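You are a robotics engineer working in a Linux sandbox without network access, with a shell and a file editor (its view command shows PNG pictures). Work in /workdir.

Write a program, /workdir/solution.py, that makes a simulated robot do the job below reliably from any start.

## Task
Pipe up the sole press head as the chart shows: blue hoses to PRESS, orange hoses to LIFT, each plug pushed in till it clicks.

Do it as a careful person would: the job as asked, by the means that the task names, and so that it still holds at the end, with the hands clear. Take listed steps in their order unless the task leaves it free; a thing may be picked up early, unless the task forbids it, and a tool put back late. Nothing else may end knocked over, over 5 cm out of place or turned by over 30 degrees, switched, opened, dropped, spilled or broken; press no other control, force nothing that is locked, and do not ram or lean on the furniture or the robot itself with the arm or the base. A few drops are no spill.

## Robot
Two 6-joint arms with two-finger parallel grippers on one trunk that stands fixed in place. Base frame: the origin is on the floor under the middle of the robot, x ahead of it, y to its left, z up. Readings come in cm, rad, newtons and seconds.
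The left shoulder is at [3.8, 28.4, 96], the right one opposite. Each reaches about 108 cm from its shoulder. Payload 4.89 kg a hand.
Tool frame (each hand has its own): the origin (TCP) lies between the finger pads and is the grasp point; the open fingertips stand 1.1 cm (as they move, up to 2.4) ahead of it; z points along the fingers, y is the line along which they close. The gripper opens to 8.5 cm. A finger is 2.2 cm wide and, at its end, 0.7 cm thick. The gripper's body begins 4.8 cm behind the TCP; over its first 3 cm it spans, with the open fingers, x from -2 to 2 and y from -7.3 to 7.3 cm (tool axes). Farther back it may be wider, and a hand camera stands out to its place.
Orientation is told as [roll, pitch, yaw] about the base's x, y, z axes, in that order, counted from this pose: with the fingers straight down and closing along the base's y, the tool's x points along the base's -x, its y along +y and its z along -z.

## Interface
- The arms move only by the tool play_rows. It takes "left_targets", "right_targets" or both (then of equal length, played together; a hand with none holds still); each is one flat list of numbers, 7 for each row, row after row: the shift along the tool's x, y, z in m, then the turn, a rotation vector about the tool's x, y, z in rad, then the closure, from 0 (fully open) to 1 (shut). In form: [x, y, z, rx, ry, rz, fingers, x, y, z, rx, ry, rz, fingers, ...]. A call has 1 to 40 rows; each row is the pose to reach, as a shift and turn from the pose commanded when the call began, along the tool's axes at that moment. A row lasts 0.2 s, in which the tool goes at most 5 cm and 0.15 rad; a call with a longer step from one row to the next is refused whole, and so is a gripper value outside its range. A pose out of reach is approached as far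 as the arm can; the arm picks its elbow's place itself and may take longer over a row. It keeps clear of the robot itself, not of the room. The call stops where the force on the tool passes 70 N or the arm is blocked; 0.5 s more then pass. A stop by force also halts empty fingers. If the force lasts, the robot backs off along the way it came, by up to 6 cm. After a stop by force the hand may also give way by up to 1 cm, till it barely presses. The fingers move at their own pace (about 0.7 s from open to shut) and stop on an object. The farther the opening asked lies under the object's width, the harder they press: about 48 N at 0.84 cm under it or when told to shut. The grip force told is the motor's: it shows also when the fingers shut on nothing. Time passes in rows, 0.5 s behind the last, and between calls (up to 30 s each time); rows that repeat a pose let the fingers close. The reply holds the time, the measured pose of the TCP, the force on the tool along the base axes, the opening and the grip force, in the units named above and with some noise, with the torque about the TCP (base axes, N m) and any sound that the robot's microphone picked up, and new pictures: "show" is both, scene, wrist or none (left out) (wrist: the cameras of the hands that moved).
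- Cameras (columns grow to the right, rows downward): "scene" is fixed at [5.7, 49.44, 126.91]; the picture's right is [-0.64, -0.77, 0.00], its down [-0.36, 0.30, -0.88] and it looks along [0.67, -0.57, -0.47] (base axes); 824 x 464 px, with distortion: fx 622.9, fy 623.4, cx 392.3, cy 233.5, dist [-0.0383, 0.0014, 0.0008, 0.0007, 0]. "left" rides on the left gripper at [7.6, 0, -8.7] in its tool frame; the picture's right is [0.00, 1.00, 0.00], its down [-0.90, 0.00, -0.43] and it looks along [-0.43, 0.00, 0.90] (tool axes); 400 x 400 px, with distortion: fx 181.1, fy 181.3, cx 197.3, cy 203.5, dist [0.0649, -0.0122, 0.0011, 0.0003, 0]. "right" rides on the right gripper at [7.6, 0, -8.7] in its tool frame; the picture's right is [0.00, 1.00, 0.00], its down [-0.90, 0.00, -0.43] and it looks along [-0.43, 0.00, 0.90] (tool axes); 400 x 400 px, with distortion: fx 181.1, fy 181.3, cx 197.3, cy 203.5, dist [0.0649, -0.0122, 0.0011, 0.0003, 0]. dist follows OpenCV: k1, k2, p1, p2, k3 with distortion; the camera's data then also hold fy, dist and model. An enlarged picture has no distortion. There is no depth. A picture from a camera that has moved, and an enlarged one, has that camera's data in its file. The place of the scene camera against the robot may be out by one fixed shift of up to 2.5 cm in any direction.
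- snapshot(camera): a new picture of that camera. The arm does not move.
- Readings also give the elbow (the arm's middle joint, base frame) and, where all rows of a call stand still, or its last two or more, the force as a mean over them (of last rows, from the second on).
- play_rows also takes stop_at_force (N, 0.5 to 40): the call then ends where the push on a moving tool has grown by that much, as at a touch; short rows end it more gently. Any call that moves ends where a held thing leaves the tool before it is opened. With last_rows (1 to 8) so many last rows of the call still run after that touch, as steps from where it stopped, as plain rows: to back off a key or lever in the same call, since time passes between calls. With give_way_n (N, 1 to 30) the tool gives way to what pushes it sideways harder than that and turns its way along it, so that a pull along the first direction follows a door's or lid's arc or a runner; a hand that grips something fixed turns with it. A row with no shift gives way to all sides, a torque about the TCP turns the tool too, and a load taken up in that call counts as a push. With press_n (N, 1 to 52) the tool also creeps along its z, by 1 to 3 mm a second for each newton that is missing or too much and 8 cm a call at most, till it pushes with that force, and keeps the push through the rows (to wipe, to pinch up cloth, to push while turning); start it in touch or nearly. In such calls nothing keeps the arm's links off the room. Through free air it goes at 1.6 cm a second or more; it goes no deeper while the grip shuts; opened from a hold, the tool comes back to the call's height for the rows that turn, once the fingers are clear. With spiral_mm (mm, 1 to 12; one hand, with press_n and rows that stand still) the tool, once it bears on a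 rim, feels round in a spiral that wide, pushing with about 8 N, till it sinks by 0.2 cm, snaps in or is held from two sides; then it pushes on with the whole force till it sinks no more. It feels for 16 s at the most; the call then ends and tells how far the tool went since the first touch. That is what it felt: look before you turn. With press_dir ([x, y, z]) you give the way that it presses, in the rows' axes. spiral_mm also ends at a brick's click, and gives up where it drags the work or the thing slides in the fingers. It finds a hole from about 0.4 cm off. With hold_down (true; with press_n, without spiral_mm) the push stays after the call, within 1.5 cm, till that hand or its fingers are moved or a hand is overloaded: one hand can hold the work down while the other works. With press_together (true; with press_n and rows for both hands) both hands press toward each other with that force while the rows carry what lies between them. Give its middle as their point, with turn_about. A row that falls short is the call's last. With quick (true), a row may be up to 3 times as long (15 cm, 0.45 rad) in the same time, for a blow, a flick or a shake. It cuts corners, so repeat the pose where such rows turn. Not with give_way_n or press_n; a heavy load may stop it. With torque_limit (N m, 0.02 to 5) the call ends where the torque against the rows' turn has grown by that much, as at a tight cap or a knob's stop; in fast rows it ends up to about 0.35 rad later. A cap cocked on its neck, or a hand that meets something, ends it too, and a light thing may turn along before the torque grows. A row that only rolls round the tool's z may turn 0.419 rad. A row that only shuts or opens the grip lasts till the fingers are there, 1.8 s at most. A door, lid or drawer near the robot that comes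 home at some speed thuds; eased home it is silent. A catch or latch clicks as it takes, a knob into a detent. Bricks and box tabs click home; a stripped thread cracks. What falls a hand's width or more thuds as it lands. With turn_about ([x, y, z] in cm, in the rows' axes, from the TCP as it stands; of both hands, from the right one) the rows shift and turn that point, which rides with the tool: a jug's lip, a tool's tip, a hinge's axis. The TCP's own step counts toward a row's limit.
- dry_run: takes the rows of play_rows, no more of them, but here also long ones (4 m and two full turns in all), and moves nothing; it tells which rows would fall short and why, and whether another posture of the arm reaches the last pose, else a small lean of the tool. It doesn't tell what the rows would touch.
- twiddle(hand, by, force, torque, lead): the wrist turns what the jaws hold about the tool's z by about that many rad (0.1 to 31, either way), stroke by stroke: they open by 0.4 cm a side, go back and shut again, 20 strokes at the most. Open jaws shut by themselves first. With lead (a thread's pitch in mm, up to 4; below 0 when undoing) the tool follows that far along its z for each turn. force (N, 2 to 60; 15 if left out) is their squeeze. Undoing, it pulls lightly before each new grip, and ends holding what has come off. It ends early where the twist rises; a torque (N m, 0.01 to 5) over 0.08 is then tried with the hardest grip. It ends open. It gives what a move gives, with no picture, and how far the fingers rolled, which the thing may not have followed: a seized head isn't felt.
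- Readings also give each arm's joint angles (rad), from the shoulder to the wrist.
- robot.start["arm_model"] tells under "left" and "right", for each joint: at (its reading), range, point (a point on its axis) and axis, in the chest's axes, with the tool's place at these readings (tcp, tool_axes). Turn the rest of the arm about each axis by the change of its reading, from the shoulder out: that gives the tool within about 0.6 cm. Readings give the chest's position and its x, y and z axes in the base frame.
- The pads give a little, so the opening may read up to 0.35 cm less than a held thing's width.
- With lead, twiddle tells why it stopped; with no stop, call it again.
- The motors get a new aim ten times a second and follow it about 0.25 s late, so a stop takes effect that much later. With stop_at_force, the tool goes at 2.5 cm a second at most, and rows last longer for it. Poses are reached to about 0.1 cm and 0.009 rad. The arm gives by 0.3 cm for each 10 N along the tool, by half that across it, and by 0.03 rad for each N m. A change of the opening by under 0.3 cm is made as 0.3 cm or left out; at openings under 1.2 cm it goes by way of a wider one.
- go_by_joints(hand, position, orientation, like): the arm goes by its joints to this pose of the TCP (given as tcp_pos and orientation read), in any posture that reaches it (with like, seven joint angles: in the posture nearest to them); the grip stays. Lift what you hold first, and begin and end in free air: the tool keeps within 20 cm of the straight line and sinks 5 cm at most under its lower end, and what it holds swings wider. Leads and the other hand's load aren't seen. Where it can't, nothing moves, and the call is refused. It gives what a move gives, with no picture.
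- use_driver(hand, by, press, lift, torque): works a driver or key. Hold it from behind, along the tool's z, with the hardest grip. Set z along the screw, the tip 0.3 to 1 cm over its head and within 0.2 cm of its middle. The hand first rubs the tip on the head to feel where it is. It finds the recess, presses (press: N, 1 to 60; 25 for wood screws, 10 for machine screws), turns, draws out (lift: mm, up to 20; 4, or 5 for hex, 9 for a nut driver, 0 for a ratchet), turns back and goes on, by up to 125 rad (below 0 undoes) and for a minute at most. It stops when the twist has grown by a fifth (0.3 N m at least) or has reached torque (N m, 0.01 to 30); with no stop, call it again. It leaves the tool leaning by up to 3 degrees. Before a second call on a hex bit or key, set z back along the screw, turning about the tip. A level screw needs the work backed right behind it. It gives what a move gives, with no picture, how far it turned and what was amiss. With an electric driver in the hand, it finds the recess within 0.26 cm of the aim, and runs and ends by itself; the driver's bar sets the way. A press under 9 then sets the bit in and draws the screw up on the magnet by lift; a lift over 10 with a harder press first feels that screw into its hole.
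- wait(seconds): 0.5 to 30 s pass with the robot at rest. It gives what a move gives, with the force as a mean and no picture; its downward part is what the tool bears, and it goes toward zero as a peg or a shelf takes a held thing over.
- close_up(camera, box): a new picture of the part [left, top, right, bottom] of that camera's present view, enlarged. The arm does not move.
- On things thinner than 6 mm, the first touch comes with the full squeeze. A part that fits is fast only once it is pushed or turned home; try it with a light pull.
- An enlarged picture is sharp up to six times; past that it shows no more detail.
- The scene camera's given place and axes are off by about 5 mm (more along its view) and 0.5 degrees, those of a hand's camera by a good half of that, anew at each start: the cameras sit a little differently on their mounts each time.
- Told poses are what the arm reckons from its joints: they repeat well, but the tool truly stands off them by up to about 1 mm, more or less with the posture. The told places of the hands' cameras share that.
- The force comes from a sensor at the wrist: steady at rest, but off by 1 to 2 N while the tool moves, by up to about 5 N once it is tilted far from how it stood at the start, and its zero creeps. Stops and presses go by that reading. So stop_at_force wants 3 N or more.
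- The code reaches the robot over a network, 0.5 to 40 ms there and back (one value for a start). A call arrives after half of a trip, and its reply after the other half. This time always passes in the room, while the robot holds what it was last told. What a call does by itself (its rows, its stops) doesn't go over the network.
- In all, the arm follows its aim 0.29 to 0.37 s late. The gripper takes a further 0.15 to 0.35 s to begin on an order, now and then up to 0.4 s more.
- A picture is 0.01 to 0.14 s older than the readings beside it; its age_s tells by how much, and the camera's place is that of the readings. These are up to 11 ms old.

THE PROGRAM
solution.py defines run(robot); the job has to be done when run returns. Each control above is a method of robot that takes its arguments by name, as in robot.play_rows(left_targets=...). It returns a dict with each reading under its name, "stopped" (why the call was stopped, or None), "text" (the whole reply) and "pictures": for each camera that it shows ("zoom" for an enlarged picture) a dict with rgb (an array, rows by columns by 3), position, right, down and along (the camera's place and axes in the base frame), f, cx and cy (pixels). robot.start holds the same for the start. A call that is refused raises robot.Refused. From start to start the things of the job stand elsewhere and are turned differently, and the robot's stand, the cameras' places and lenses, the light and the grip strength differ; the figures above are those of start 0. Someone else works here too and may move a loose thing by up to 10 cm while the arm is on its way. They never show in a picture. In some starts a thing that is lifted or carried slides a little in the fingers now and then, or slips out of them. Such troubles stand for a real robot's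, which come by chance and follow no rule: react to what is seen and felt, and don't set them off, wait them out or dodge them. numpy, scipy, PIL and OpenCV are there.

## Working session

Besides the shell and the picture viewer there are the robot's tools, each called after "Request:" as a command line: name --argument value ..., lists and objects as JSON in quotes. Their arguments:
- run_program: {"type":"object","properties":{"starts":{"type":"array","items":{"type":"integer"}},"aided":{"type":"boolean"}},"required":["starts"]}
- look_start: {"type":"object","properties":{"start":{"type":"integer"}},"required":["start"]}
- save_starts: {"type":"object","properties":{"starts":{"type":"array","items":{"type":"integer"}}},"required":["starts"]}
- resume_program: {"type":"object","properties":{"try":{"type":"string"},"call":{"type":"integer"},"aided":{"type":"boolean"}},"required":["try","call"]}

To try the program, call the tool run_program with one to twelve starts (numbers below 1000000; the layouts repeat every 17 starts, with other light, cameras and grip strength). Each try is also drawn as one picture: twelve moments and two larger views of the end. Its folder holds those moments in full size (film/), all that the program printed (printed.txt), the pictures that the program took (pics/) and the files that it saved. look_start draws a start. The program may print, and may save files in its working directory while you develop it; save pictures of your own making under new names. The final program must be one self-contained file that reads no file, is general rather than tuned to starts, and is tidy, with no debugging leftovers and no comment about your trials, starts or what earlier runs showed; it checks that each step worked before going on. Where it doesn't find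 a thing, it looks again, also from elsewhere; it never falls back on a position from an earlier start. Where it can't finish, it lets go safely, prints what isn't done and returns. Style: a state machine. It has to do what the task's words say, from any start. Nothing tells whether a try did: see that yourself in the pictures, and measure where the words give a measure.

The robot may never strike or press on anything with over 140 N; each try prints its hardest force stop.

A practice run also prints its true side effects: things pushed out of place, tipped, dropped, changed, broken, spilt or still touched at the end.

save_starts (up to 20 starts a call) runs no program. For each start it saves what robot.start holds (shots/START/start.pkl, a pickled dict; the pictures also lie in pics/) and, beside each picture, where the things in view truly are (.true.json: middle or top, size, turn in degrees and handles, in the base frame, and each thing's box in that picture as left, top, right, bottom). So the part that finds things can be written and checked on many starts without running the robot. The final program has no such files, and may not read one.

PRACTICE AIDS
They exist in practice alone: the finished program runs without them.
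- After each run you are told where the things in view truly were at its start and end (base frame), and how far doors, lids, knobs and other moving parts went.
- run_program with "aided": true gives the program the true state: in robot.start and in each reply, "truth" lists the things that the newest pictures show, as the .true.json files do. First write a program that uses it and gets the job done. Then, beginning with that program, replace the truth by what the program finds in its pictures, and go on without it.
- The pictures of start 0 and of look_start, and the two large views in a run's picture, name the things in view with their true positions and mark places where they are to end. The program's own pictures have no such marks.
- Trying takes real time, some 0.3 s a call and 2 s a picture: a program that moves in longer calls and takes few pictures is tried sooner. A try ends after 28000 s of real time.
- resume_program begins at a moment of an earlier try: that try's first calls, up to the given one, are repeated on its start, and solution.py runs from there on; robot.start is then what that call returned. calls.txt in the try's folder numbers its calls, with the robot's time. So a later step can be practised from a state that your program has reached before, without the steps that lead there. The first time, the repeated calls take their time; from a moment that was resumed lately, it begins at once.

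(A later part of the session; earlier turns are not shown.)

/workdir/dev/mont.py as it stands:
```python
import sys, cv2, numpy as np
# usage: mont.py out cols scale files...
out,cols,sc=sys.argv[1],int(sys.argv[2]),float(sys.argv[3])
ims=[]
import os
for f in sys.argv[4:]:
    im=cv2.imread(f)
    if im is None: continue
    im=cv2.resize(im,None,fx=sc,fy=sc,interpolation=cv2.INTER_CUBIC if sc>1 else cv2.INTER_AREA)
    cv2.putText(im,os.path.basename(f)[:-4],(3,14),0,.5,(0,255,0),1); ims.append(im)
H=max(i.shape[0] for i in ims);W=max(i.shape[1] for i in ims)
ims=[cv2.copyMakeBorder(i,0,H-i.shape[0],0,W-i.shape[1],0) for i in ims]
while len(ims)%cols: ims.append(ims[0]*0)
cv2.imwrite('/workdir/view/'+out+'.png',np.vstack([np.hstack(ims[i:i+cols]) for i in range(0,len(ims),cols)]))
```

View /workdir/view/m.png

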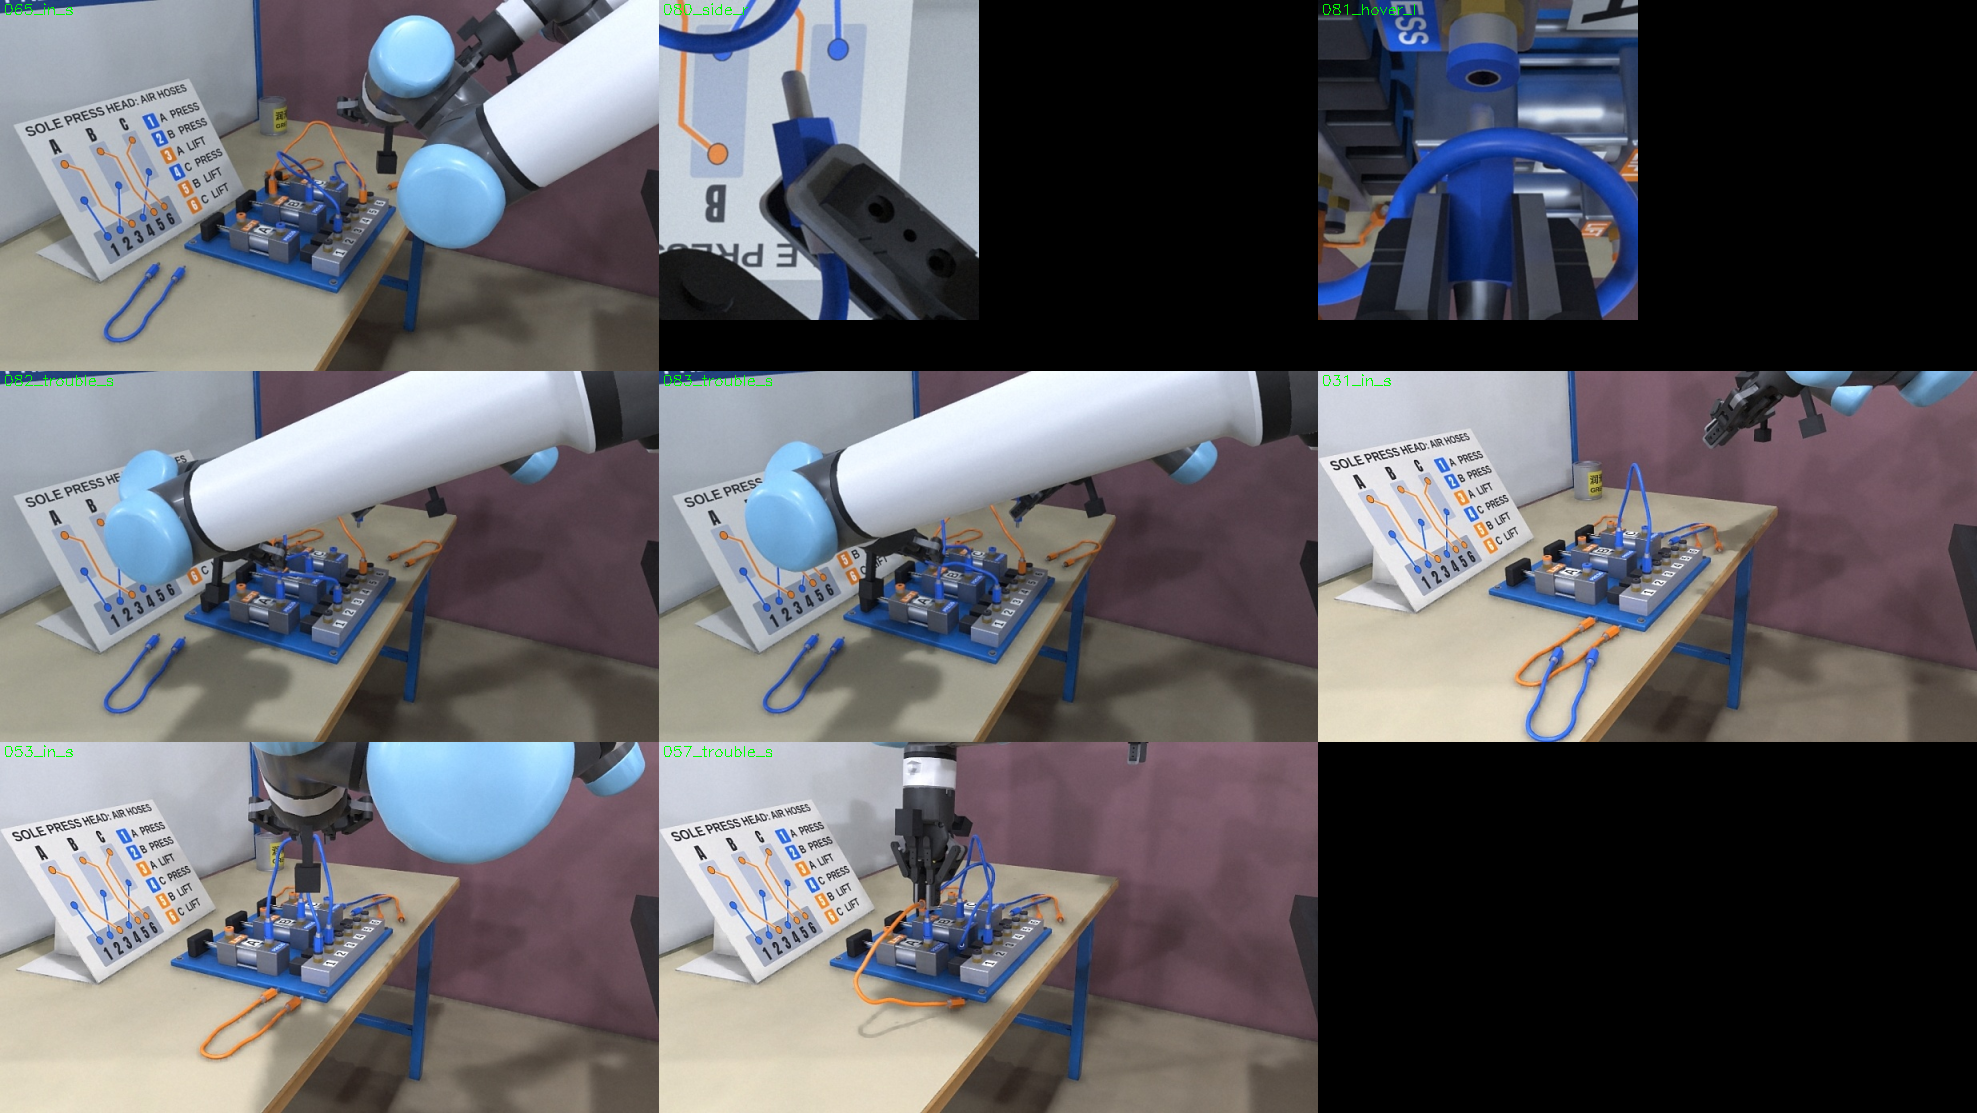

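```bash
cd /workdir/dev; grep -E "^ *[0-9]+ #(2[7-9]|[34][0-9]) " ../runs/016_start1/log.txt | cut -c6-130 | head -40; echo;  grep -E "^ *[0-9]+ #(11[0-9]|12[0-9]|13[0-4]) " ../runs/016_start1/log.txt | cut -c6-130 | head -40; python3 mont.py m 8 0.5 ../runs/016_start1/d/0{29,3[0-9],4[0-4]}_*[lr].jpg  ../runs/016_start1/d/1{1[6-9],2[0-9],3[0-2]}_*[lr].jpg
```

```text
#27   gauge right 1.35 None score -0.09 true ([0.71 -0.03 -0.56] 2 0.14)
#27 TROUBLE a plug sits badly in the fingers 0 ((left upright True 1.55) (right upright False 1.35)) 112.50
#28 == sort_out call 65 t 112.50
#28 == pass_over call 66 t 117.20
#29 == take call 70 t 123.50
#31   candidate [-2.57 -1.95 -0.38] [0.12 0.32 -0.94] 3.23 0.04
#32   candidate [-2.53 -1.88 -0.43] [0.12 0.33 -0.94] 3.25 0.03
#32   candidate [-4.89 -9.26 5.64] [-0.32 -0.93 0.18] -0.49 0.26
#33   candidate [-2.52 -1.89 -0.36] [0.09 0.31 -0.95] 3.49 0.03
#33   candidate [-5.89 -9.37 4.42] [-0.25 -0.96 0.16] -0.41 0.27
#33   candidate [-7.62 -5.02 8.89] [-0.87 -0.48 -0.11] -0.28 0.45
#35   candidate [-2.62 -1.49 4.12] [0.08 0.32 -0.95] 4.15 0.02
#36   candidate [-2.57 -1.40 4.04] [0.08 0.32 -0.94] 4.33 0.04
#37   candidate [-2.49 -1.36 4.01] [0.06 0.32 -0.95] 4.13 0.02
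#39   candidate [-5.48 -9.40 2.16] [0.37 0.80 -0.48] -0.41 0.64
#39   candidate [-12.49 -10.13 13.75] [-0.03 0.12 -0.99] -2.55 0.31
#39   candidate [-12.39 -13.89 14.49] [-0.41 0.07 -0.91] 0.11 0.19
#40   candidate [1.50 -15.83 -0.57] [-0.50 0.15 -0.85] 1.27 0.06
#40   candidate [-5.43 -9.84 3.11] [0.31 0.79 -0.53] -0.28 0.09
#40   candidate [-7.71 -15.49 9.11] [0.36 0.20 -0.91] -1.72 0.30
#40   candidate [-12.51 -7.69 12.79] [0.01 -0.88 -0.48] -0.14 0.31
#41   candidate [1.29 -16.04 -0.56] [-0.02 0.15 -0.99] 1.57 0.07
#41   candidate [-4.58 -15.68 5.43] [0.46 0.13 -0.88] 0.14 0.11
#41   candidate [-7.78 -4.74 8.99] [0.83 0.44 -0.34] 0.19 0.61
#41   candidate [-1.11 -12.85 15.20] [0.42 0.45 -0.79] 0.26 0.15
#43   candidate [24.66 -10.63 -2.72] [0.91 0.04 -0.42] 1.53 0.08
#43   candidate [-1.75 -0.87 -1.57] [0.00 0.32 -0.95] 3.98 0.06
#43   candidate [1.36 -15.91 -0.43] [-0.43 0.12 -0.89] 1.53 0.01
#43   candidate [-12.06 -14.74 16.12] [-0.05 0.53 -0.85] 0.04 0.31
#44   candidate [-1.24 -16.95 -1.61] [0.16 0.97 -0.19] 3.05 0.06
#44   candidate [-1.64 -0.67 -1.75] [0.03 0.34 -0.94] 3.97 0.03
#44   candidate [1.13 -16.01 -0.40] [0.02 0.15 -0.99] 1.87 0.01
#44   candidate [-5.30 -9.94 6.18] [0.36 0.81 -0.46] -0.67 0.34
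#44   candidate [-12.53 -7.28 13.23] [-0.01 -0.08 -1.00] -0.02 0.58
#44   candidate [-11.72 -7.46 18.62] [0.04 -1.00 -0.04] -2.70 0.25
#44   candidate [-12.08 -7.61 18.76] [-0.04 0.13 -0.99] -2.42 0.57
#44   candidate [-11.81 -14.92 17.95] [0.07 -0.36 -0.93] 0.00 0.71
#45   candidate [0.16 -14.26 -3.87] [0.55 -0.00 -0.84] 1.32 0.00
#45   candidate [2.85 -7.90 -5.71] [0.70 0.16 -0.69] 1.10 0.01
#45   candidate [-0.72 -16.76 -2.33] [0.62 0.44 -0.65] 0.83 0.04

#110   near ((13.00 [80.91 20.50 74.56]) (15.18 [80.91 20.50 74.56]) (17.08 [80.91 20.50 74.56])) [-0.18 0.98 0.00]
#110   touch -0.16 True [-0.40 -0.10 1.00]
#110   width 1.58 [-0.16 0.26 0.13]
#110 == hang call 342 t 661.60
#110 == take call 344 t 670.60
#112   candidate [-2.53 -1.93 0.04] [0.14 -0.13 -0.98] 5.54 0.03
#113   pre [0.03 0.01 -0.04] [0.15 -0.12 -0.98] 5.38 0.08 tilt 43.08 aside 0.01
#115   gauge right 1.58 None score None true ([-0.08 -0.11 -0.22] 11 11.20)
#115   drop [-1.47 7.64 30.47]
#115 == pass_over call 355 t 691.60
#116 == take call 359 t 699.50
#118   candidate [-1.14 -6.62 -7.71] [0.40 -0.19 -0.90] 1.75 0.24
#118   candidate [5.41 -16.39 -0.24] [0.81 -0.53 -0.24] 1.72 0.05
#119   candidate [-2.10 -5.88 -6.91] [0.60 -0.75 -0.28] 3.11 0.01
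#119   candidate [5.15 -16.24 -0.01] [0.82 -0.53 -0.24] 1.58 0.15
#120   candidate [-1.79 -5.90 -7.28] [0.39 -0.92 0.01] 4.96 0.00
#122   candidate [-1.75 -6.11 -6.78] [0.56 -0.52 -0.64] 1.52 0.05
#122   candidate [5.64 -16.40 -0.02] [0.82 -0.55 -0.11] 1.62 0.00
#123   candidate [-1.73 -5.94 -7.34] [0.52 -0.84 -0.16] 3.81 0.01
#124   candidate [-1.62 -5.98 -7.44] [0.46 -0.88 -0.10] 4.55 0.01
#126   candidate [-2.04 -5.88 -7.03] [0.60 -0.76 -0.27] 2.72 0.03
#126   candidate [-12.45 -0.97 9.72] [0.81 -0.10 -0.58] -0.18 0.63
#127   candidate [-1.77 -6.13 -6.52] [0.66 -0.50 -0.55] 1.81 0.39
#128   candidate [-1.89 -5.81 -7.15] [0.50 -0.84 -0.19] 4.29 0.06
#130   candidate [-7.58 -1.89 7.92] [-0.99 0.14 0.08] 0.13 0.43
#130   candidate [-12.65 -0.92 9.73] [0.70 -0.09 -0.70] -0.06 0.66
#131   candidate [-17.67 6.70 16.42] [0.87 0.44 -0.24] 0.24 0.08
#132   candidate [-8.41 -1.08 11.50] [0.68 -0.28 -0.68] -0.03 0.11
#132   candidate [-13.33 -1.01 11.93] [0.63 -0.15 -0.76] -0.21 0.38
#132   candidate [-13.77 -0.15 12.38] [0.60 -0.32 -0.73] -0.41 0.28
#132   short: None ((right [75.13 24.78 108.79] [76.36 28.02 80.86] [-0.50 0.80 -0.30]))
#132 TROUBLE an arm was stopped on its way 0 ((left None False 4.49) (right upright True 1.58)) 780.10
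#133 == sort_out call 399 t 780.10
#133 == hang call 401 t 783.90
#133 == take call 402 t 785.40[ WARN:0@0.021] global loadsave.cpp:275 findDecoder imread_('../runs/016_start1/d/029_*[lr].jpg'): can't open/read file: check file path/integrity
```

View /workdir/view/m.png

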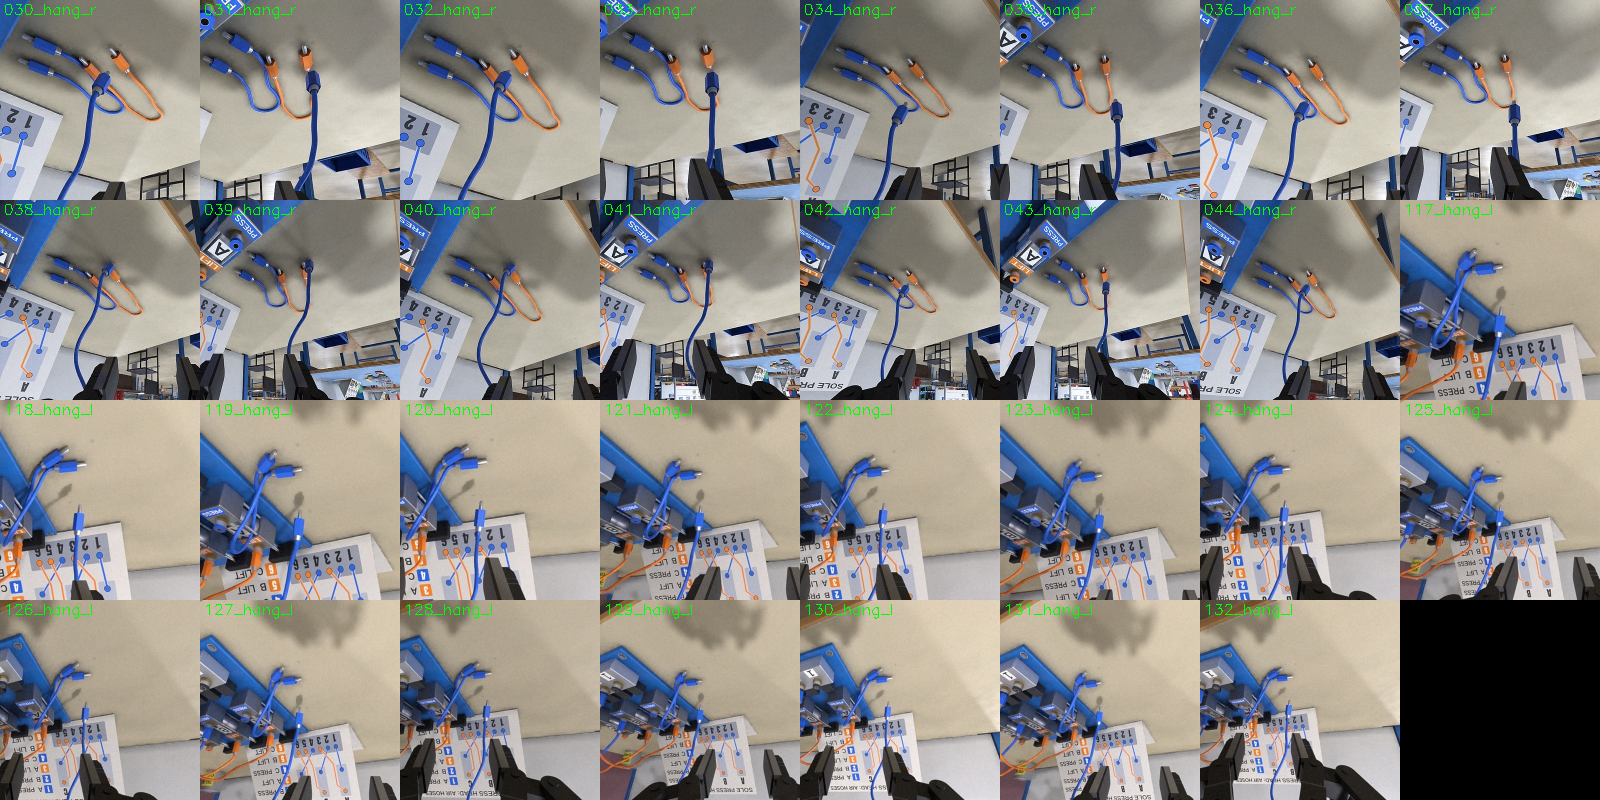

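```bash
cd /workdir/src; wc -l *.py; cat a_core.py b_hand.py
```

```text
  142 a_core.py
  104 b_hand.py
  114 c_robot.py
   99 d_rig.py
   92 dbg.py
   94 e_see.py
  244 f_plug.py
   85 g_world.py
  608 h_job.py
 1582 total
"""Pipe up the sole press head: six hoses from the manifold to the cylinders, as the chart shows.

Each hose is lifted off the table and passed between the hands until each hand holds one plug
upright; then the plugs are pushed home one after the other.  Lengths are in cm, in the base frame.
"""
import contextlib
import functools
import itertools
import math

import cv2
import numpy as np
from scipy import ndimage
from scipy.optimize import least_squares
from scipy.spatial.transform import Rotation

UP = np.array([0.0, 0.0, 1.0])
SIDE = {'left': 1.0, 'right': -1.0}
TOOL_ZERO = np.diag([-1.0, 1.0, -1.0])


# ---------------------------------------------------------------- geometry

def unit(v):
    v = np.asarray(v, float)
    return v / np.linalg.norm(v)


def turn(vector):
    return Rotation.from_rotvec(vector).as_matrix()


def turn_vector(matrix):
    return Rotation.from_matrix(matrix).as_rotvec()


def angle(a, b):
    """Degrees between two directions."""
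    return math.degrees(math.acos(np.clip(unit(a) @ unit(b), -1, 1)))


def level(degrees):
    """The level direction that lies so many degrees left of straight ahead."""
    return np.array([math.cos(math.radians(degrees)), math.sin(math.radians(degrees)), 0.0])


def axes(z, x):
    """Axes (as columns) with z as given and x as near to the given x as can be."""
    z = unit(z)
    y = unit(np.cross(z, x))
    return np.column_stack([np.cross(y, z), y, z])


def leaning(heading, tilt):
    """Tool axes with the fingers tilted from straight down toward a heading, camera underneath."""
    s, c = math.sin(math.radians(tilt)), math.cos(math.radians(tilt))
    return axes(s * level(heading) - c * UP, -c * level(heading) - s * UP)


class Pose:
    """A place and its axes."""

    def __init__(self, p, R):
        self.p, self.R = np.array(p, float), np.array(R, float)

    def __matmul__(self, other):
        return Pose(self.world(other.p), self.R @ other.R)

    def inverse(self):
        return Pose(-self.R.T @ self.p, self.R.T)

    def world(self, points):
        return np.asarray(points, float) @ self.R.T + self.p

    def local(self, points):
        return (np.asarray(points, float) - self.p) @ self.R

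    def shifted(self, by):
        return Pose(self.p + by, self.R)

    def back(self, distance):
        """The pose drawn back along its own z."""
        return self.shifted(-distance * self.R[:, 2])

    def at_level(self, z):
        return Pose([*self.p[:2], z], self.R)

    def toward(self, goal, part):
        return Pose(self.p + part * (goal.p - self.p), self.R @ turn(part * turn_vector(self.R.T @ goal.R)))


def camera_pose(picture):
    R = np.column_stack([picture['right'], picture['down'], picture['along']])
    return Pose(picture['position'], Rotation.from_matrix(R).as_matrix())


class View:
    """An undistorted picture with its camera.

    `fix` corrects the camera's told place; `blockers` are balls (middle, radius) that stand in its view.
    """

    def __init__(self, picture, fix=None, blockers=()):
        self.blockers = blockers
        self.rgb = np.asarray(picture['rgb'], np.float32)
        self.f = picture['f']
        self.centre = np.array([picture['cx'], picture['cy']])
        self.told = camera_pose(picture)
        self.pose = self.told if fix is None else self.told @ fix

    def project(self, points, pose=None):
        q = (pose or self.pose).local(points)
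        return self.centre + self.f * q[..., :2] / np.maximum(q[..., 2:], 0.1)

    def ray(self, pixel):
        return self.pose.R @ unit([*((np.asarray(pixel) - self.centre) / self.f), 1])

    def at_height(self, pixel, z):
        ray = self.ray(pixel)
        return self.pose.p + ray * (z - self.pose.p[2]) / ray[2]

    def scale(self, point):
        """Pixels to the cm at a point."""
        return self.f / self.pose.local(point)[2]

    def shows(self, points, margin=2):
        uv = self.project(points)
        size = np.array(self.rgb.shape[1::-1])
        return np.all((uv > margin) & (uv < size - 1 - margin), -1) & (self.pose.local(points)[..., 2] > 1)

    def sample(self, points, image=None):
        """The picture's values at a two-dimensional array of points."""
        uv = self.project(points).astype(np.float32)
        return cv2.remap(self.rgb if image is None else image, uv[..., 0], uv[..., 1], cv2.INTER_LINEAR)


def crossing(rays):
    """The point nearest to some (origin, direction) rays, and by how much the worst one misses it."""
    across = [np.eye(3) - np.outer(d, d) for _, d in rays]
    point = np.linalg.lstsq(sum(across), sum(m @ o for m, (o, _) in zip(across, rays)), rcond=None)[0]
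    return point, max(np.linalg.norm(m @ (point - o)) for m, (o, _) in zip(across, rays))


# ---------------------------------------------------------------- arms

class Arm:
    """Closed-form kinematics of one arm with its elbow up, from the robot's own arm model."""

    def __init__(self, model, chest):
        point = np.array(model['point']) + chest
        axis = np.array(model['axis'])
        self.base = point[0]
        self.mirror = -np.sign(point[0][1])
        self.upper = np.linalg.norm(np.cross(point[3] - point[1], axis[1]))
        self.fore = np.linalg.norm(np.cross(point[4] - point[3], axis[1]))
        self.offset = abs((point[5] - point[0]) @ axis[1])
        self.link = abs((point[6] - point[5]) @ axis[5])
        self.hand = abs((np.array(model['tcp']) + chest - point[5]) @ axis[6])
        self.range = np.array(model['range'])

    def solve(self, pose):
        """(joint angles, reach to spare, places of elbow and wrist joints), or None out of reach."""
        z = pose.R[:, 2]
        wrist3 = pose.p - self.hand * z
        d = wrist3 - self.base
        bearing = math.atan2(d[1], d[0]) - self.mirror * math.asin(self.offset / max(math.hypot(*d[:2]), self.offset))
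        out = np.array([math.cos(bearing), math.sin(bearing), 0])
        aside = np.array([-out[1], out[0], 0])
        link = unit(np.cross(z, aside))
        wrist2 = wrist3 - self.link * link
        a, b = (wrist2 - self.base) @ out, wrist2[2] - self.base[2]
        spare = self.upper + self.fore - math.hypot(a, b)
        if spare <= 0:
            return None
        elbow = math.acos(max(-1, (a * a + b * b - self.upper ** 2 - self.fore ** 2) / (2 * self.upper * self.fore)))
        lift = math.atan2(a, b) - math.atan2(self.fore * math.sin(elbow), self.upper + self.fore * math.cos(elbow))
        q = [self.mirror * bearing, lift, 0, elbow,
             lift + elbow + math.pi / 2 - math.atan2(link @ out, link[2]),
             math.acos(self.mirror * z @ aside),
             self.mirror * math.atan2(pose.R[:, 1] @ link, -pose.R[:, 0] @ link)]
        joints = [self.base + self.upper * (math.sin(lift) * out + math.cos(lift) * UP),
                  wrist2 - self.mirror * self.offset * aside, wrist2, wrist3]
        return np.array(q), spare, np.array(joints)

    def reaches(self, pose, spare=1.0):
        """Whether the pose is in easy reach, clear of joint limits and of the straight wrist."""
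        found = self.solve(pose)
        if found is None:
            return False
        q = found[0]
        inside = (q > self.range[:, 0] + 0.1) & (q < self.range[:, 1] - 0.1)
        return found[1] >= spare and inside[[0, 1, 3, 4, 6]].all() and math.sin(q[5]) > 0.35


class Hand:
    """What is known of one hand: where it was sent, its opening, its camera and what it holds.

    `head` is the press head's pose as this arm tells it.  `hold` is None for an empty hand, 'flat' for a hose
    pinched off the bench, 'flipped' where that leaves the fingers on the camera's side, and 'upright' for a plug
    taken as it hung.  `plug` is that plug's pose in the tool frame, while it sits well enough to be plugged in.
    """

    def __init__(self, name, start):
        self.name, self.side = name, SIDE[name]
        self.arm = Arm(start['arm_model'][name], np.array(start['chest position']))
        self.read(start)
        self.aim = self.pose
        self.opening = self.width
        self.lens = {k: v for k, v in start['pictures'][name].items() if k != 'rgb'}
        self.size = start['pictures'][name]['rgb'].shape[1::-1]
        self.mount = self.pose.inverse() @ camera_pose(self.lens)
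        self.fix = Pose(np.zeros(3), np.eye(3))
        self.head = None
        self.hold = None
        self.plug = None

    def read(self, reply):
        R = Rotation.from_euler('xyz', reply[self.name + '_orientation']).as_matrix() @ TOOL_ZERO
        self.pose = Pose(reply[self.name + '_tcp_pos'], R)
        self.width = reply[self.name + '_gripper_width']
        self.force = np.array(reply.get(self.name + '_mean force', reply[self.name + '_wrist_force']))

    def holding(self, place, heading):
        """The tool pose that holds the plug upright with its middle at a place."""
        return Pose(place, axes(-UP, -level(heading))) @ (self.plug or GRIP).inverse()

    def leading(self, heading, tilt):
        """Tool axes, tilted so far, at which the held hose leaves the fingers toward a heading."""
        return leaning(heading, tilt) @ turn([0, 0, math.pi * (self.hold == 'flipped')])

    def eye_at(self, eye, R):
        """The tool pose with these axes that puts the camera at a place."""
        return Pose(np.asarray(eye) - R @ self.mount.p, R)

    def way_to(self, goal, start=None):
        """Poses that lead to a goal without rolling the wrist past its stop."""
        start = start or self.aim
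        middle = start.toward(goal, 0.5)
        solved = [self.arm.solve(pose) for pose in (start, middle, goal)]
        if any(found is None for found in solved):
            return [goal]
        first, half, last = (found[0][6] for found in solved)
        if abs(last - first) < 2.6:
            return [goal]
        return [Pose(middle.p, middle.R @ turn([0, 0, self.arm.mirror * ((first + last) / 2 - half)])), goal]
```

```bash
cd /workdir/src; cat c_robot.py dbg.py; cat /tmp/ed.py; cat ../dev/build.sh; cat ../dev/ld.py
```

```text
class Trouble(Exception):
    """A step did not work out."""


class Body:
    """The robot's controls, in terms of poses and views."""

    def __init__(self, robot):
        self.robot = robot
        self.hands = [Hand(name, robot.start) for name in SIDE]
        self.left, self.right = self.hands
        self.reply = robot.start
        self.sounds = []

    def other(self, hand):
        return self.right if hand is self.left else self.left

    def note(self, reply):
        """Take in a reply; a hose that has slipped in a hand is trouble."""
        self.reply = reply
        self.sounds.append(str(reply.get('heard', '')))
        DBG.heard(reply)
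        slipped = False
        for hand in self.hands:
            hand.read(reply)
            if (hand.hold and hand.width < 0.25) or (hand.plug and hand.width < 1.2):
                hand.hold, hand.plug, slipped = hand.hold if hand.width >= 0.25 else None, None, True
        if slipped:
            for hand in self.hands:
                hand.aim = hand.pose
            raise Trouble('the hose slipped')

    def heard(self, sound, since):
        return any(sound in text for text in self.sounds[since:])

    def play(self, rows, loaded=False, **options):
        """Play {hand: [poses]}; true if the call ran to its end.

        Without options, and unless the hand is `loaded`, falling short is trouble.
        """
        targets = {}
        for hand, poses in rows.items():
            flat = []
            for pose in poses:
                step = hand.aim.inverse() @ pose
                flat += [*step.p / 100, *turn_vector(step.R), 1 - hand.opening / 8.5]
            targets[hand.name + '_targets'] = [float(v) for v in flat]
        self.note(self.robot.play_rows(**targets, **options))
        stopped = self.reply['stopped']
        short = {hand: np.linalg.norm(hand.pose.p - poses[-1].p) for hand, poses in rows.items()}
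        for hand, poses in rows.items():
            hand.aim = poses[-1] if not stopped and (loaded or short[hand] < 0.15) else hand.pose
        if not options and (stopped or (not loaded and max(short.values()) > 1.5)):
            DBG.short(self, rows)
            self.wait(1.0)
            raise Trouble('an arm was stopped on its way')
        return not stopped

    def move(self, ways, step=3.5, **options):
        """Move hands together; ways is {hand: pose or list of poses}, in straight legs."""
        ways = {hand: [hand.aim] + (way if isinstance(way, list) else [way]) for hand, way in ways.items()}
        rows = {hand: [] for hand in ways}
        for leg in range(1, max(map(len, ways.values()))):
            ends = {hand: (way[min(leg, len(way)) - 1], way[min(leg, len(way) - 1)]) for hand, way in ways.items()}
            count = max(max(math.ceil(np.linalg.norm(b.p - a.p) / step),
                            math.ceil(np.linalg.norm(turn_vector(a.R.T @ b.R)) / 0.13), 1) for a, b in ends.values())
            for hand, (a, b) in ends.items():
                rows[hand] += [a.toward(b, (i + 1) / count) for i in range(count)]
        total = len(next(iter(rows.values())))
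        return all(self.play({hand: poses[i:i + 30] for hand, poses in rows.items()}, **options)
                   for i in range(0, total, 30))

    def go(self, goals, **options):
        """Move hands to {hand: pose}, however far their wrists have to roll."""
        return self.move({hand: hand.way_to(goal) for hand, goal in goals.items()}, **options)

    def feel(self, hand, way, force):
        """Move a hand slowly; where it meets a force it gives way, and that is trouble."""
        start = hand.aim
        if not self.move({hand: way}, step=0.5, stop_at_force=force):
            self.move({hand: hand.pose.shifted(unit(start.p - hand.pose.p + 0.01 * UP))}, loaded=True)
            raise Trouble('something is in the way')

    def fingers(self, hand, opening):
        if opening > 0:
            hand.hold, hand.plug = None, None
        hand.opening = opening
        self.play({hand: [hand.aim]}, loaded=True)

    def wait(self, seconds):
        self.note(self.robot.wait(seconds=seconds))

    def look(self, hand, points, margin=1.0, tag='v'):
        """An enlarged view from a hand's camera that takes in these points and a margin around them."""
        lens = hand.lens
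        q = (hand.pose @ hand.mount @ hand.fix).local(np.atleast_2d(points))
        depth = np.maximum(q[:, 2:], 3)
        xy = np.clip(np.vstack([(q[:, :2] - margin) / depth, (q[:, :2] + margin) / depth]), -1.3, 1.3)
        r2 = np.sum(xy ** 2, 1, keepdims=True)
        k1, k2 = lens.get('dist', (0, 0))[:2]
        uv = xy * (1 + k1 * r2 + k2 * r2 ** 2) * lens['f'] + [lens['cx'], lens['cy']]
        size = np.array(hand.size)
        side = np.clip(np.ptp(uv, axis=0).max(), size.min() / 6, size.min() - 2)
        corner = np.clip((uv.min(0) + uv.max(0) - side) / 2, 0, size - side)
        box = [int(v) for v in (*corner, *(corner + side))]
        reply = self.robot.close_up(camera=hand.name, box=box)
        picture = reply['pictures']['zoom']
        DBG.keep(self, reply)
        DBG.picture(self, hand, picture, tag)
        fingers = [(hand.pose.world(ball[:3]), ball[3]) for ball in hand_balls(hand.width) if ball[2] > -8]
        return View(picture, hand.fix, fingers)


import pickle as _pk, time as _time, os as _os
class _Dbg:
    n = 0
    t0 = _time.time()
    def picture(self, body, hand, picture, tag):
        self.n += 1
        _os.makedirs('d', exist_ok=True)
        name = f'd/{self.n:03d}_{tag}_{hand.name[0]}'
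        with open(name + '.pkl', 'wb') as f:
            _pk.dump(dict(picture=picture, hand=hand.name, fix=(hand.fix.p, hand.fix.R), pose=(hand.pose.p, hand.pose.R), mount=(hand.mount.p, hand.mount.R), width=hand.width,
                          other=(body.other(hand).pose.p, body.other(hand).pose.R), t=body.reply.get('t'), truth=getattr(body, 'last_truth', None), plug=hand.plug and (hand.plug.p, hand.plug.R), colour=getattr(body, 'colour', None)), f)
        cv2.imwrite(name + '.jpg', picture['rgb'][..., ::-1])
    def scene(self, body, tag):
        self.n += 1
        _os.makedirs('d', exist_ok=True)
        r = body.robot.snapshot(camera='scene')
        cv2.imwrite(f'd/{self.n:03d}_{tag}_s.jpg', r['pictures']['scene']['rgb'][..., ::-1])
        return r.get('truth')
    def short(self, body, rows):
        self.log('  short:', body.reply['stopped'], [(h.name, h.pose.p, p[-1].p, h.force) for h, p in rows.items()])
    def log(self, *a):
        def f(x):
            if isinstance(x, np.ndarray): return '[' + ' '.join(f'{v:.2f}' for v in x.ravel()) + ']'
            if isinstance(x, (float, np.floating)): return f'{x:.2f}'
            if isinstance(x, (list, tuple)): return '(' + ' '.join(map(f, x)) + ')'
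            return str(x)
        with open('log.txt', 'a') as o: o.write(f'{_time.time() - self.t0:4.0f} #{self.n} ' + ' '.join(map(f, a)) + '\n')
DBG = _Dbg()
DBG.limit = 6
DBG.heard = lambda r: r.get('heard') and DBG.log('  heard', r['heard'], 't', r.get('t'))
DBG.extra = lambda r: [l for l in r['text'].split('\n') if not l.startswith(('t:', 'left_', 'right_', 'chest', 'left joints', 'right joints'))] + [k for k in r if not k.startswith(('left', 'right', 'chest')) and k not in ('t', 'text', 'stopped', 'pictures')]

import io as _io, base64 as _b64, zlib as _zl
class _Counter:
    def __init__(self, robot, n): self._r, self.n, self.start, self.Refused = robot, n, robot.start, robot.Refused
    def __getattr__(self, k):
        f = getattr(self._r, k)
        def call(**kw):
            r = f(**kw); self.n += 1
            return r
        return call
def _save(job, state):
    class P(_pk.Pickler):
        def persistent_id(self, o):
            if o is job.robot: return 'robot'
            if isinstance(o, type) and globals().get(o.__name__) is o and o.__module__ == Pose.__module__: return o.__name__
    _os.makedirs('d', exist_ok=True)
    reply = job.reply; job.reply = {k: v for k, v in reply.items() if k != 'pictures'}
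    with open(f'd/state_{job.robot.n:04d}_{state.__name__}.pkl', 'wb') as f: P(f).dump((job, state.__name__, job.robot.n))
    job.reply = reply
    DBG.log('==', state.__name__, 'call', job.robot.n, 't', job.reply.get('t'))
def _begin(robot):
    if not _RESUME:
        job = Job(_Counter(robot, 0))
        return job, job.survey
    c = _Counter(robot, 0)
    class U(_pk.Unpickler):
        def persistent_load(self, k): return c if k == 'robot' else globals()[k]
    job, name, c.n = U(_io.BytesIO(_zl.decompress(_b64.b64decode(_RESUME)))).load()
    return job, getattr(job, _STATE or name)
DBG.save, DBG.begin = _save, _begin
_RESUME = ''
_STATE = ''
def _truth(body, near, within=4):
    r = body.robot.snapshot(camera=near[0].name)
    t = r.get('truth') or []
    t = t.get('things', []) if isinstance(t, dict) else t
    return [{k: v for k, v in x.items() if k not in ('box', 'name')} for x in t if 'plug' in x['name'] and np.linalg.norm(np.array(x['centre']) - near[1]) < within]
DBG.truth = _truth

def _gauge(body, hand, plug, tool=None):
    def f(q):
        return (q.world([0, 0, 0.7])[::2] - [0, 0.7], float(np.degrees(turn_vector(q.R))[1]))
    true = None
    t = getattr(body, 'last_truth', None)
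    if t:
        G = hand.pose @ GRIP
        for x in t:
            if 'plug' in x['name'] and np.linalg.norm(np.array(x['centre']) - G.p) < 3:
                true = (G.local(x['centre']) - [0, 0, 0.7], x['tilt'], angle(G.R[:, 2], -UP))
    DBG.log('  gauge', hand.name, hand.width, plug and f(GRIP.inverse() @ plug), 'score', DBG.raw, 'true', true)
    if tool:
        with open(f'd/{DBG.n:03d}_tool.pk', 'wb') as o: _pk.dump((tool.p, tool.R, hand.width, true), o)
    DBG.raw = None
DBG.gauge = _gauge
DBG.raw = None
def _keep(body, reply):
    t = reply.get('truth')
    body.last_truth = t.get('things', []) if isinstance(t, dict) else t
    if reply.get('heard'): DBG.log('  heard in close_up', reply['heard'])
DBG.keep = _keep
def sub(f,a,b,n=1):
    s=open(f).read(); assert s.count(a)>=1,(f,a)
    if n==1: assert s.count(a)==1,(f,a,s.count(a))
    open(f,'w').write(s.replace(a,b))
def between(f,a,b,new):
    s=open(f).read(); i=s.index(a); j=s.index(b,i); open(f,'w').write(s[:i]+new+s[j:])
#!/bin/bash
# build.sh [run call [state]]
cd /workdir/src; cat a_core.py dbg.py [b-z]_*.py > ../solution.py
if [ -n "$1" ]; then python3 - "$@" <<'P'
import sys,glob,base64,zlib
f=sorted(glob.glob(f'/workdir/runs/{sys.argv[1]}/d/state_{int(sys.argv[2]):04d}_*.pkl'))[-1]; print(f)
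s=open('/workdir/solution.py').read()
s=s.replace("_RESUME = ''","_RESUME = %r"%base64.b64encode(zlib.compress(open(f,'rb').read())).decode())
if len(sys.argv)>3: s=s.replace("_STATE = ''","_STATE = %r"%sys.argv[3])
open('/workdir/solution.py','w').write(s)
P
fi
python3 -m py_compile ../solution.py; rm -rf ../__pycache__
import glob, pickle, sys, time, os
sys.path.insert(0,'/workdir/dev')
src=''.join(open(f).read() for f in sorted(glob.glob('/workdir/src/[a-z]_*.py')))
HANDS=('left','right')
class DBG:
    raw=None
    @staticmethod
    def log(*a): pass
exec(compile(src,'src','exec'))
np.set_printoptions(precision=2,suppress=True,linewidth=200)
def LD(pat, fix=True):
    out=[]
    for f in sorted(glob.glob('/workdir/runs/'+pat+'.pkl')):
        d=pickle.load(open(f,'rb')); v=View(d['picture'],Pose(*d['fix']) if fix else None); v.blockers=[(Pose(*d['pose']).world(b[:3]),b[3]) for b in hand_balls(d['width']) if b[2]>-8]; v.d=d; v.name=os.path.basename(f)[:-4]; v.hand=d['hand']; out.append(v)
    return out
def show(ims,cols,name='m',sc=1):
    ims=[np.clip(i,0,255).astype(np.uint8) for i in ims]; ims=[np.dstack([i]*3) if i.ndim==2 else i for i in ims]
    H=max(i.shape[0] for i in ims);W=max(i.shape[1] for i in ims)
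    ims=[cv2.copyMakeBorder(i,0,H-i.shape[0],0,W-i.shape[1],0) for i in ims]
    while len(ims)%cols: ims.append(ims[0]*0)
    m=np.vstack([np.hstack(ims[i:i+cols]) for i in range(0,len(ims),cols)])
    if sc!=1: m=cv2.resize(m,None,fx=sc,fy=sc,interpolation=cv2.INTER_AREA if sc<1 else cv2.INTER_CUBIC)
    cv2.imwrite(f'/workdir/view/{name}.png',m[...,::-1])
PLUG_CORNERS = np.array([[.78 * math.cos(k * math.pi / 6), .78 * math.sin(k * math.pi / 6), z] for z in (-1.3, 1.3) for k in range(12)])
def draw(v,plug,im=None,col=(0,255,0)):
    im=np.ascontiguousarray(np.clip(v.rgb,0,255).astype(np.uint8)) if im is None else im
    c=v.project(plug.world(PLUG_CORNERS)); h=cv2.convexHull((c*16).astype(np.int32))
    cv2.polylines(im,[h],True,col,1,cv2.LINE_AA,4)
    t=v.project(plug.world(TIP)); cv2.circle(im,tuple((t*16).astype(int)),32,col,1,cv2.LINE_AA,4)
    return im
```

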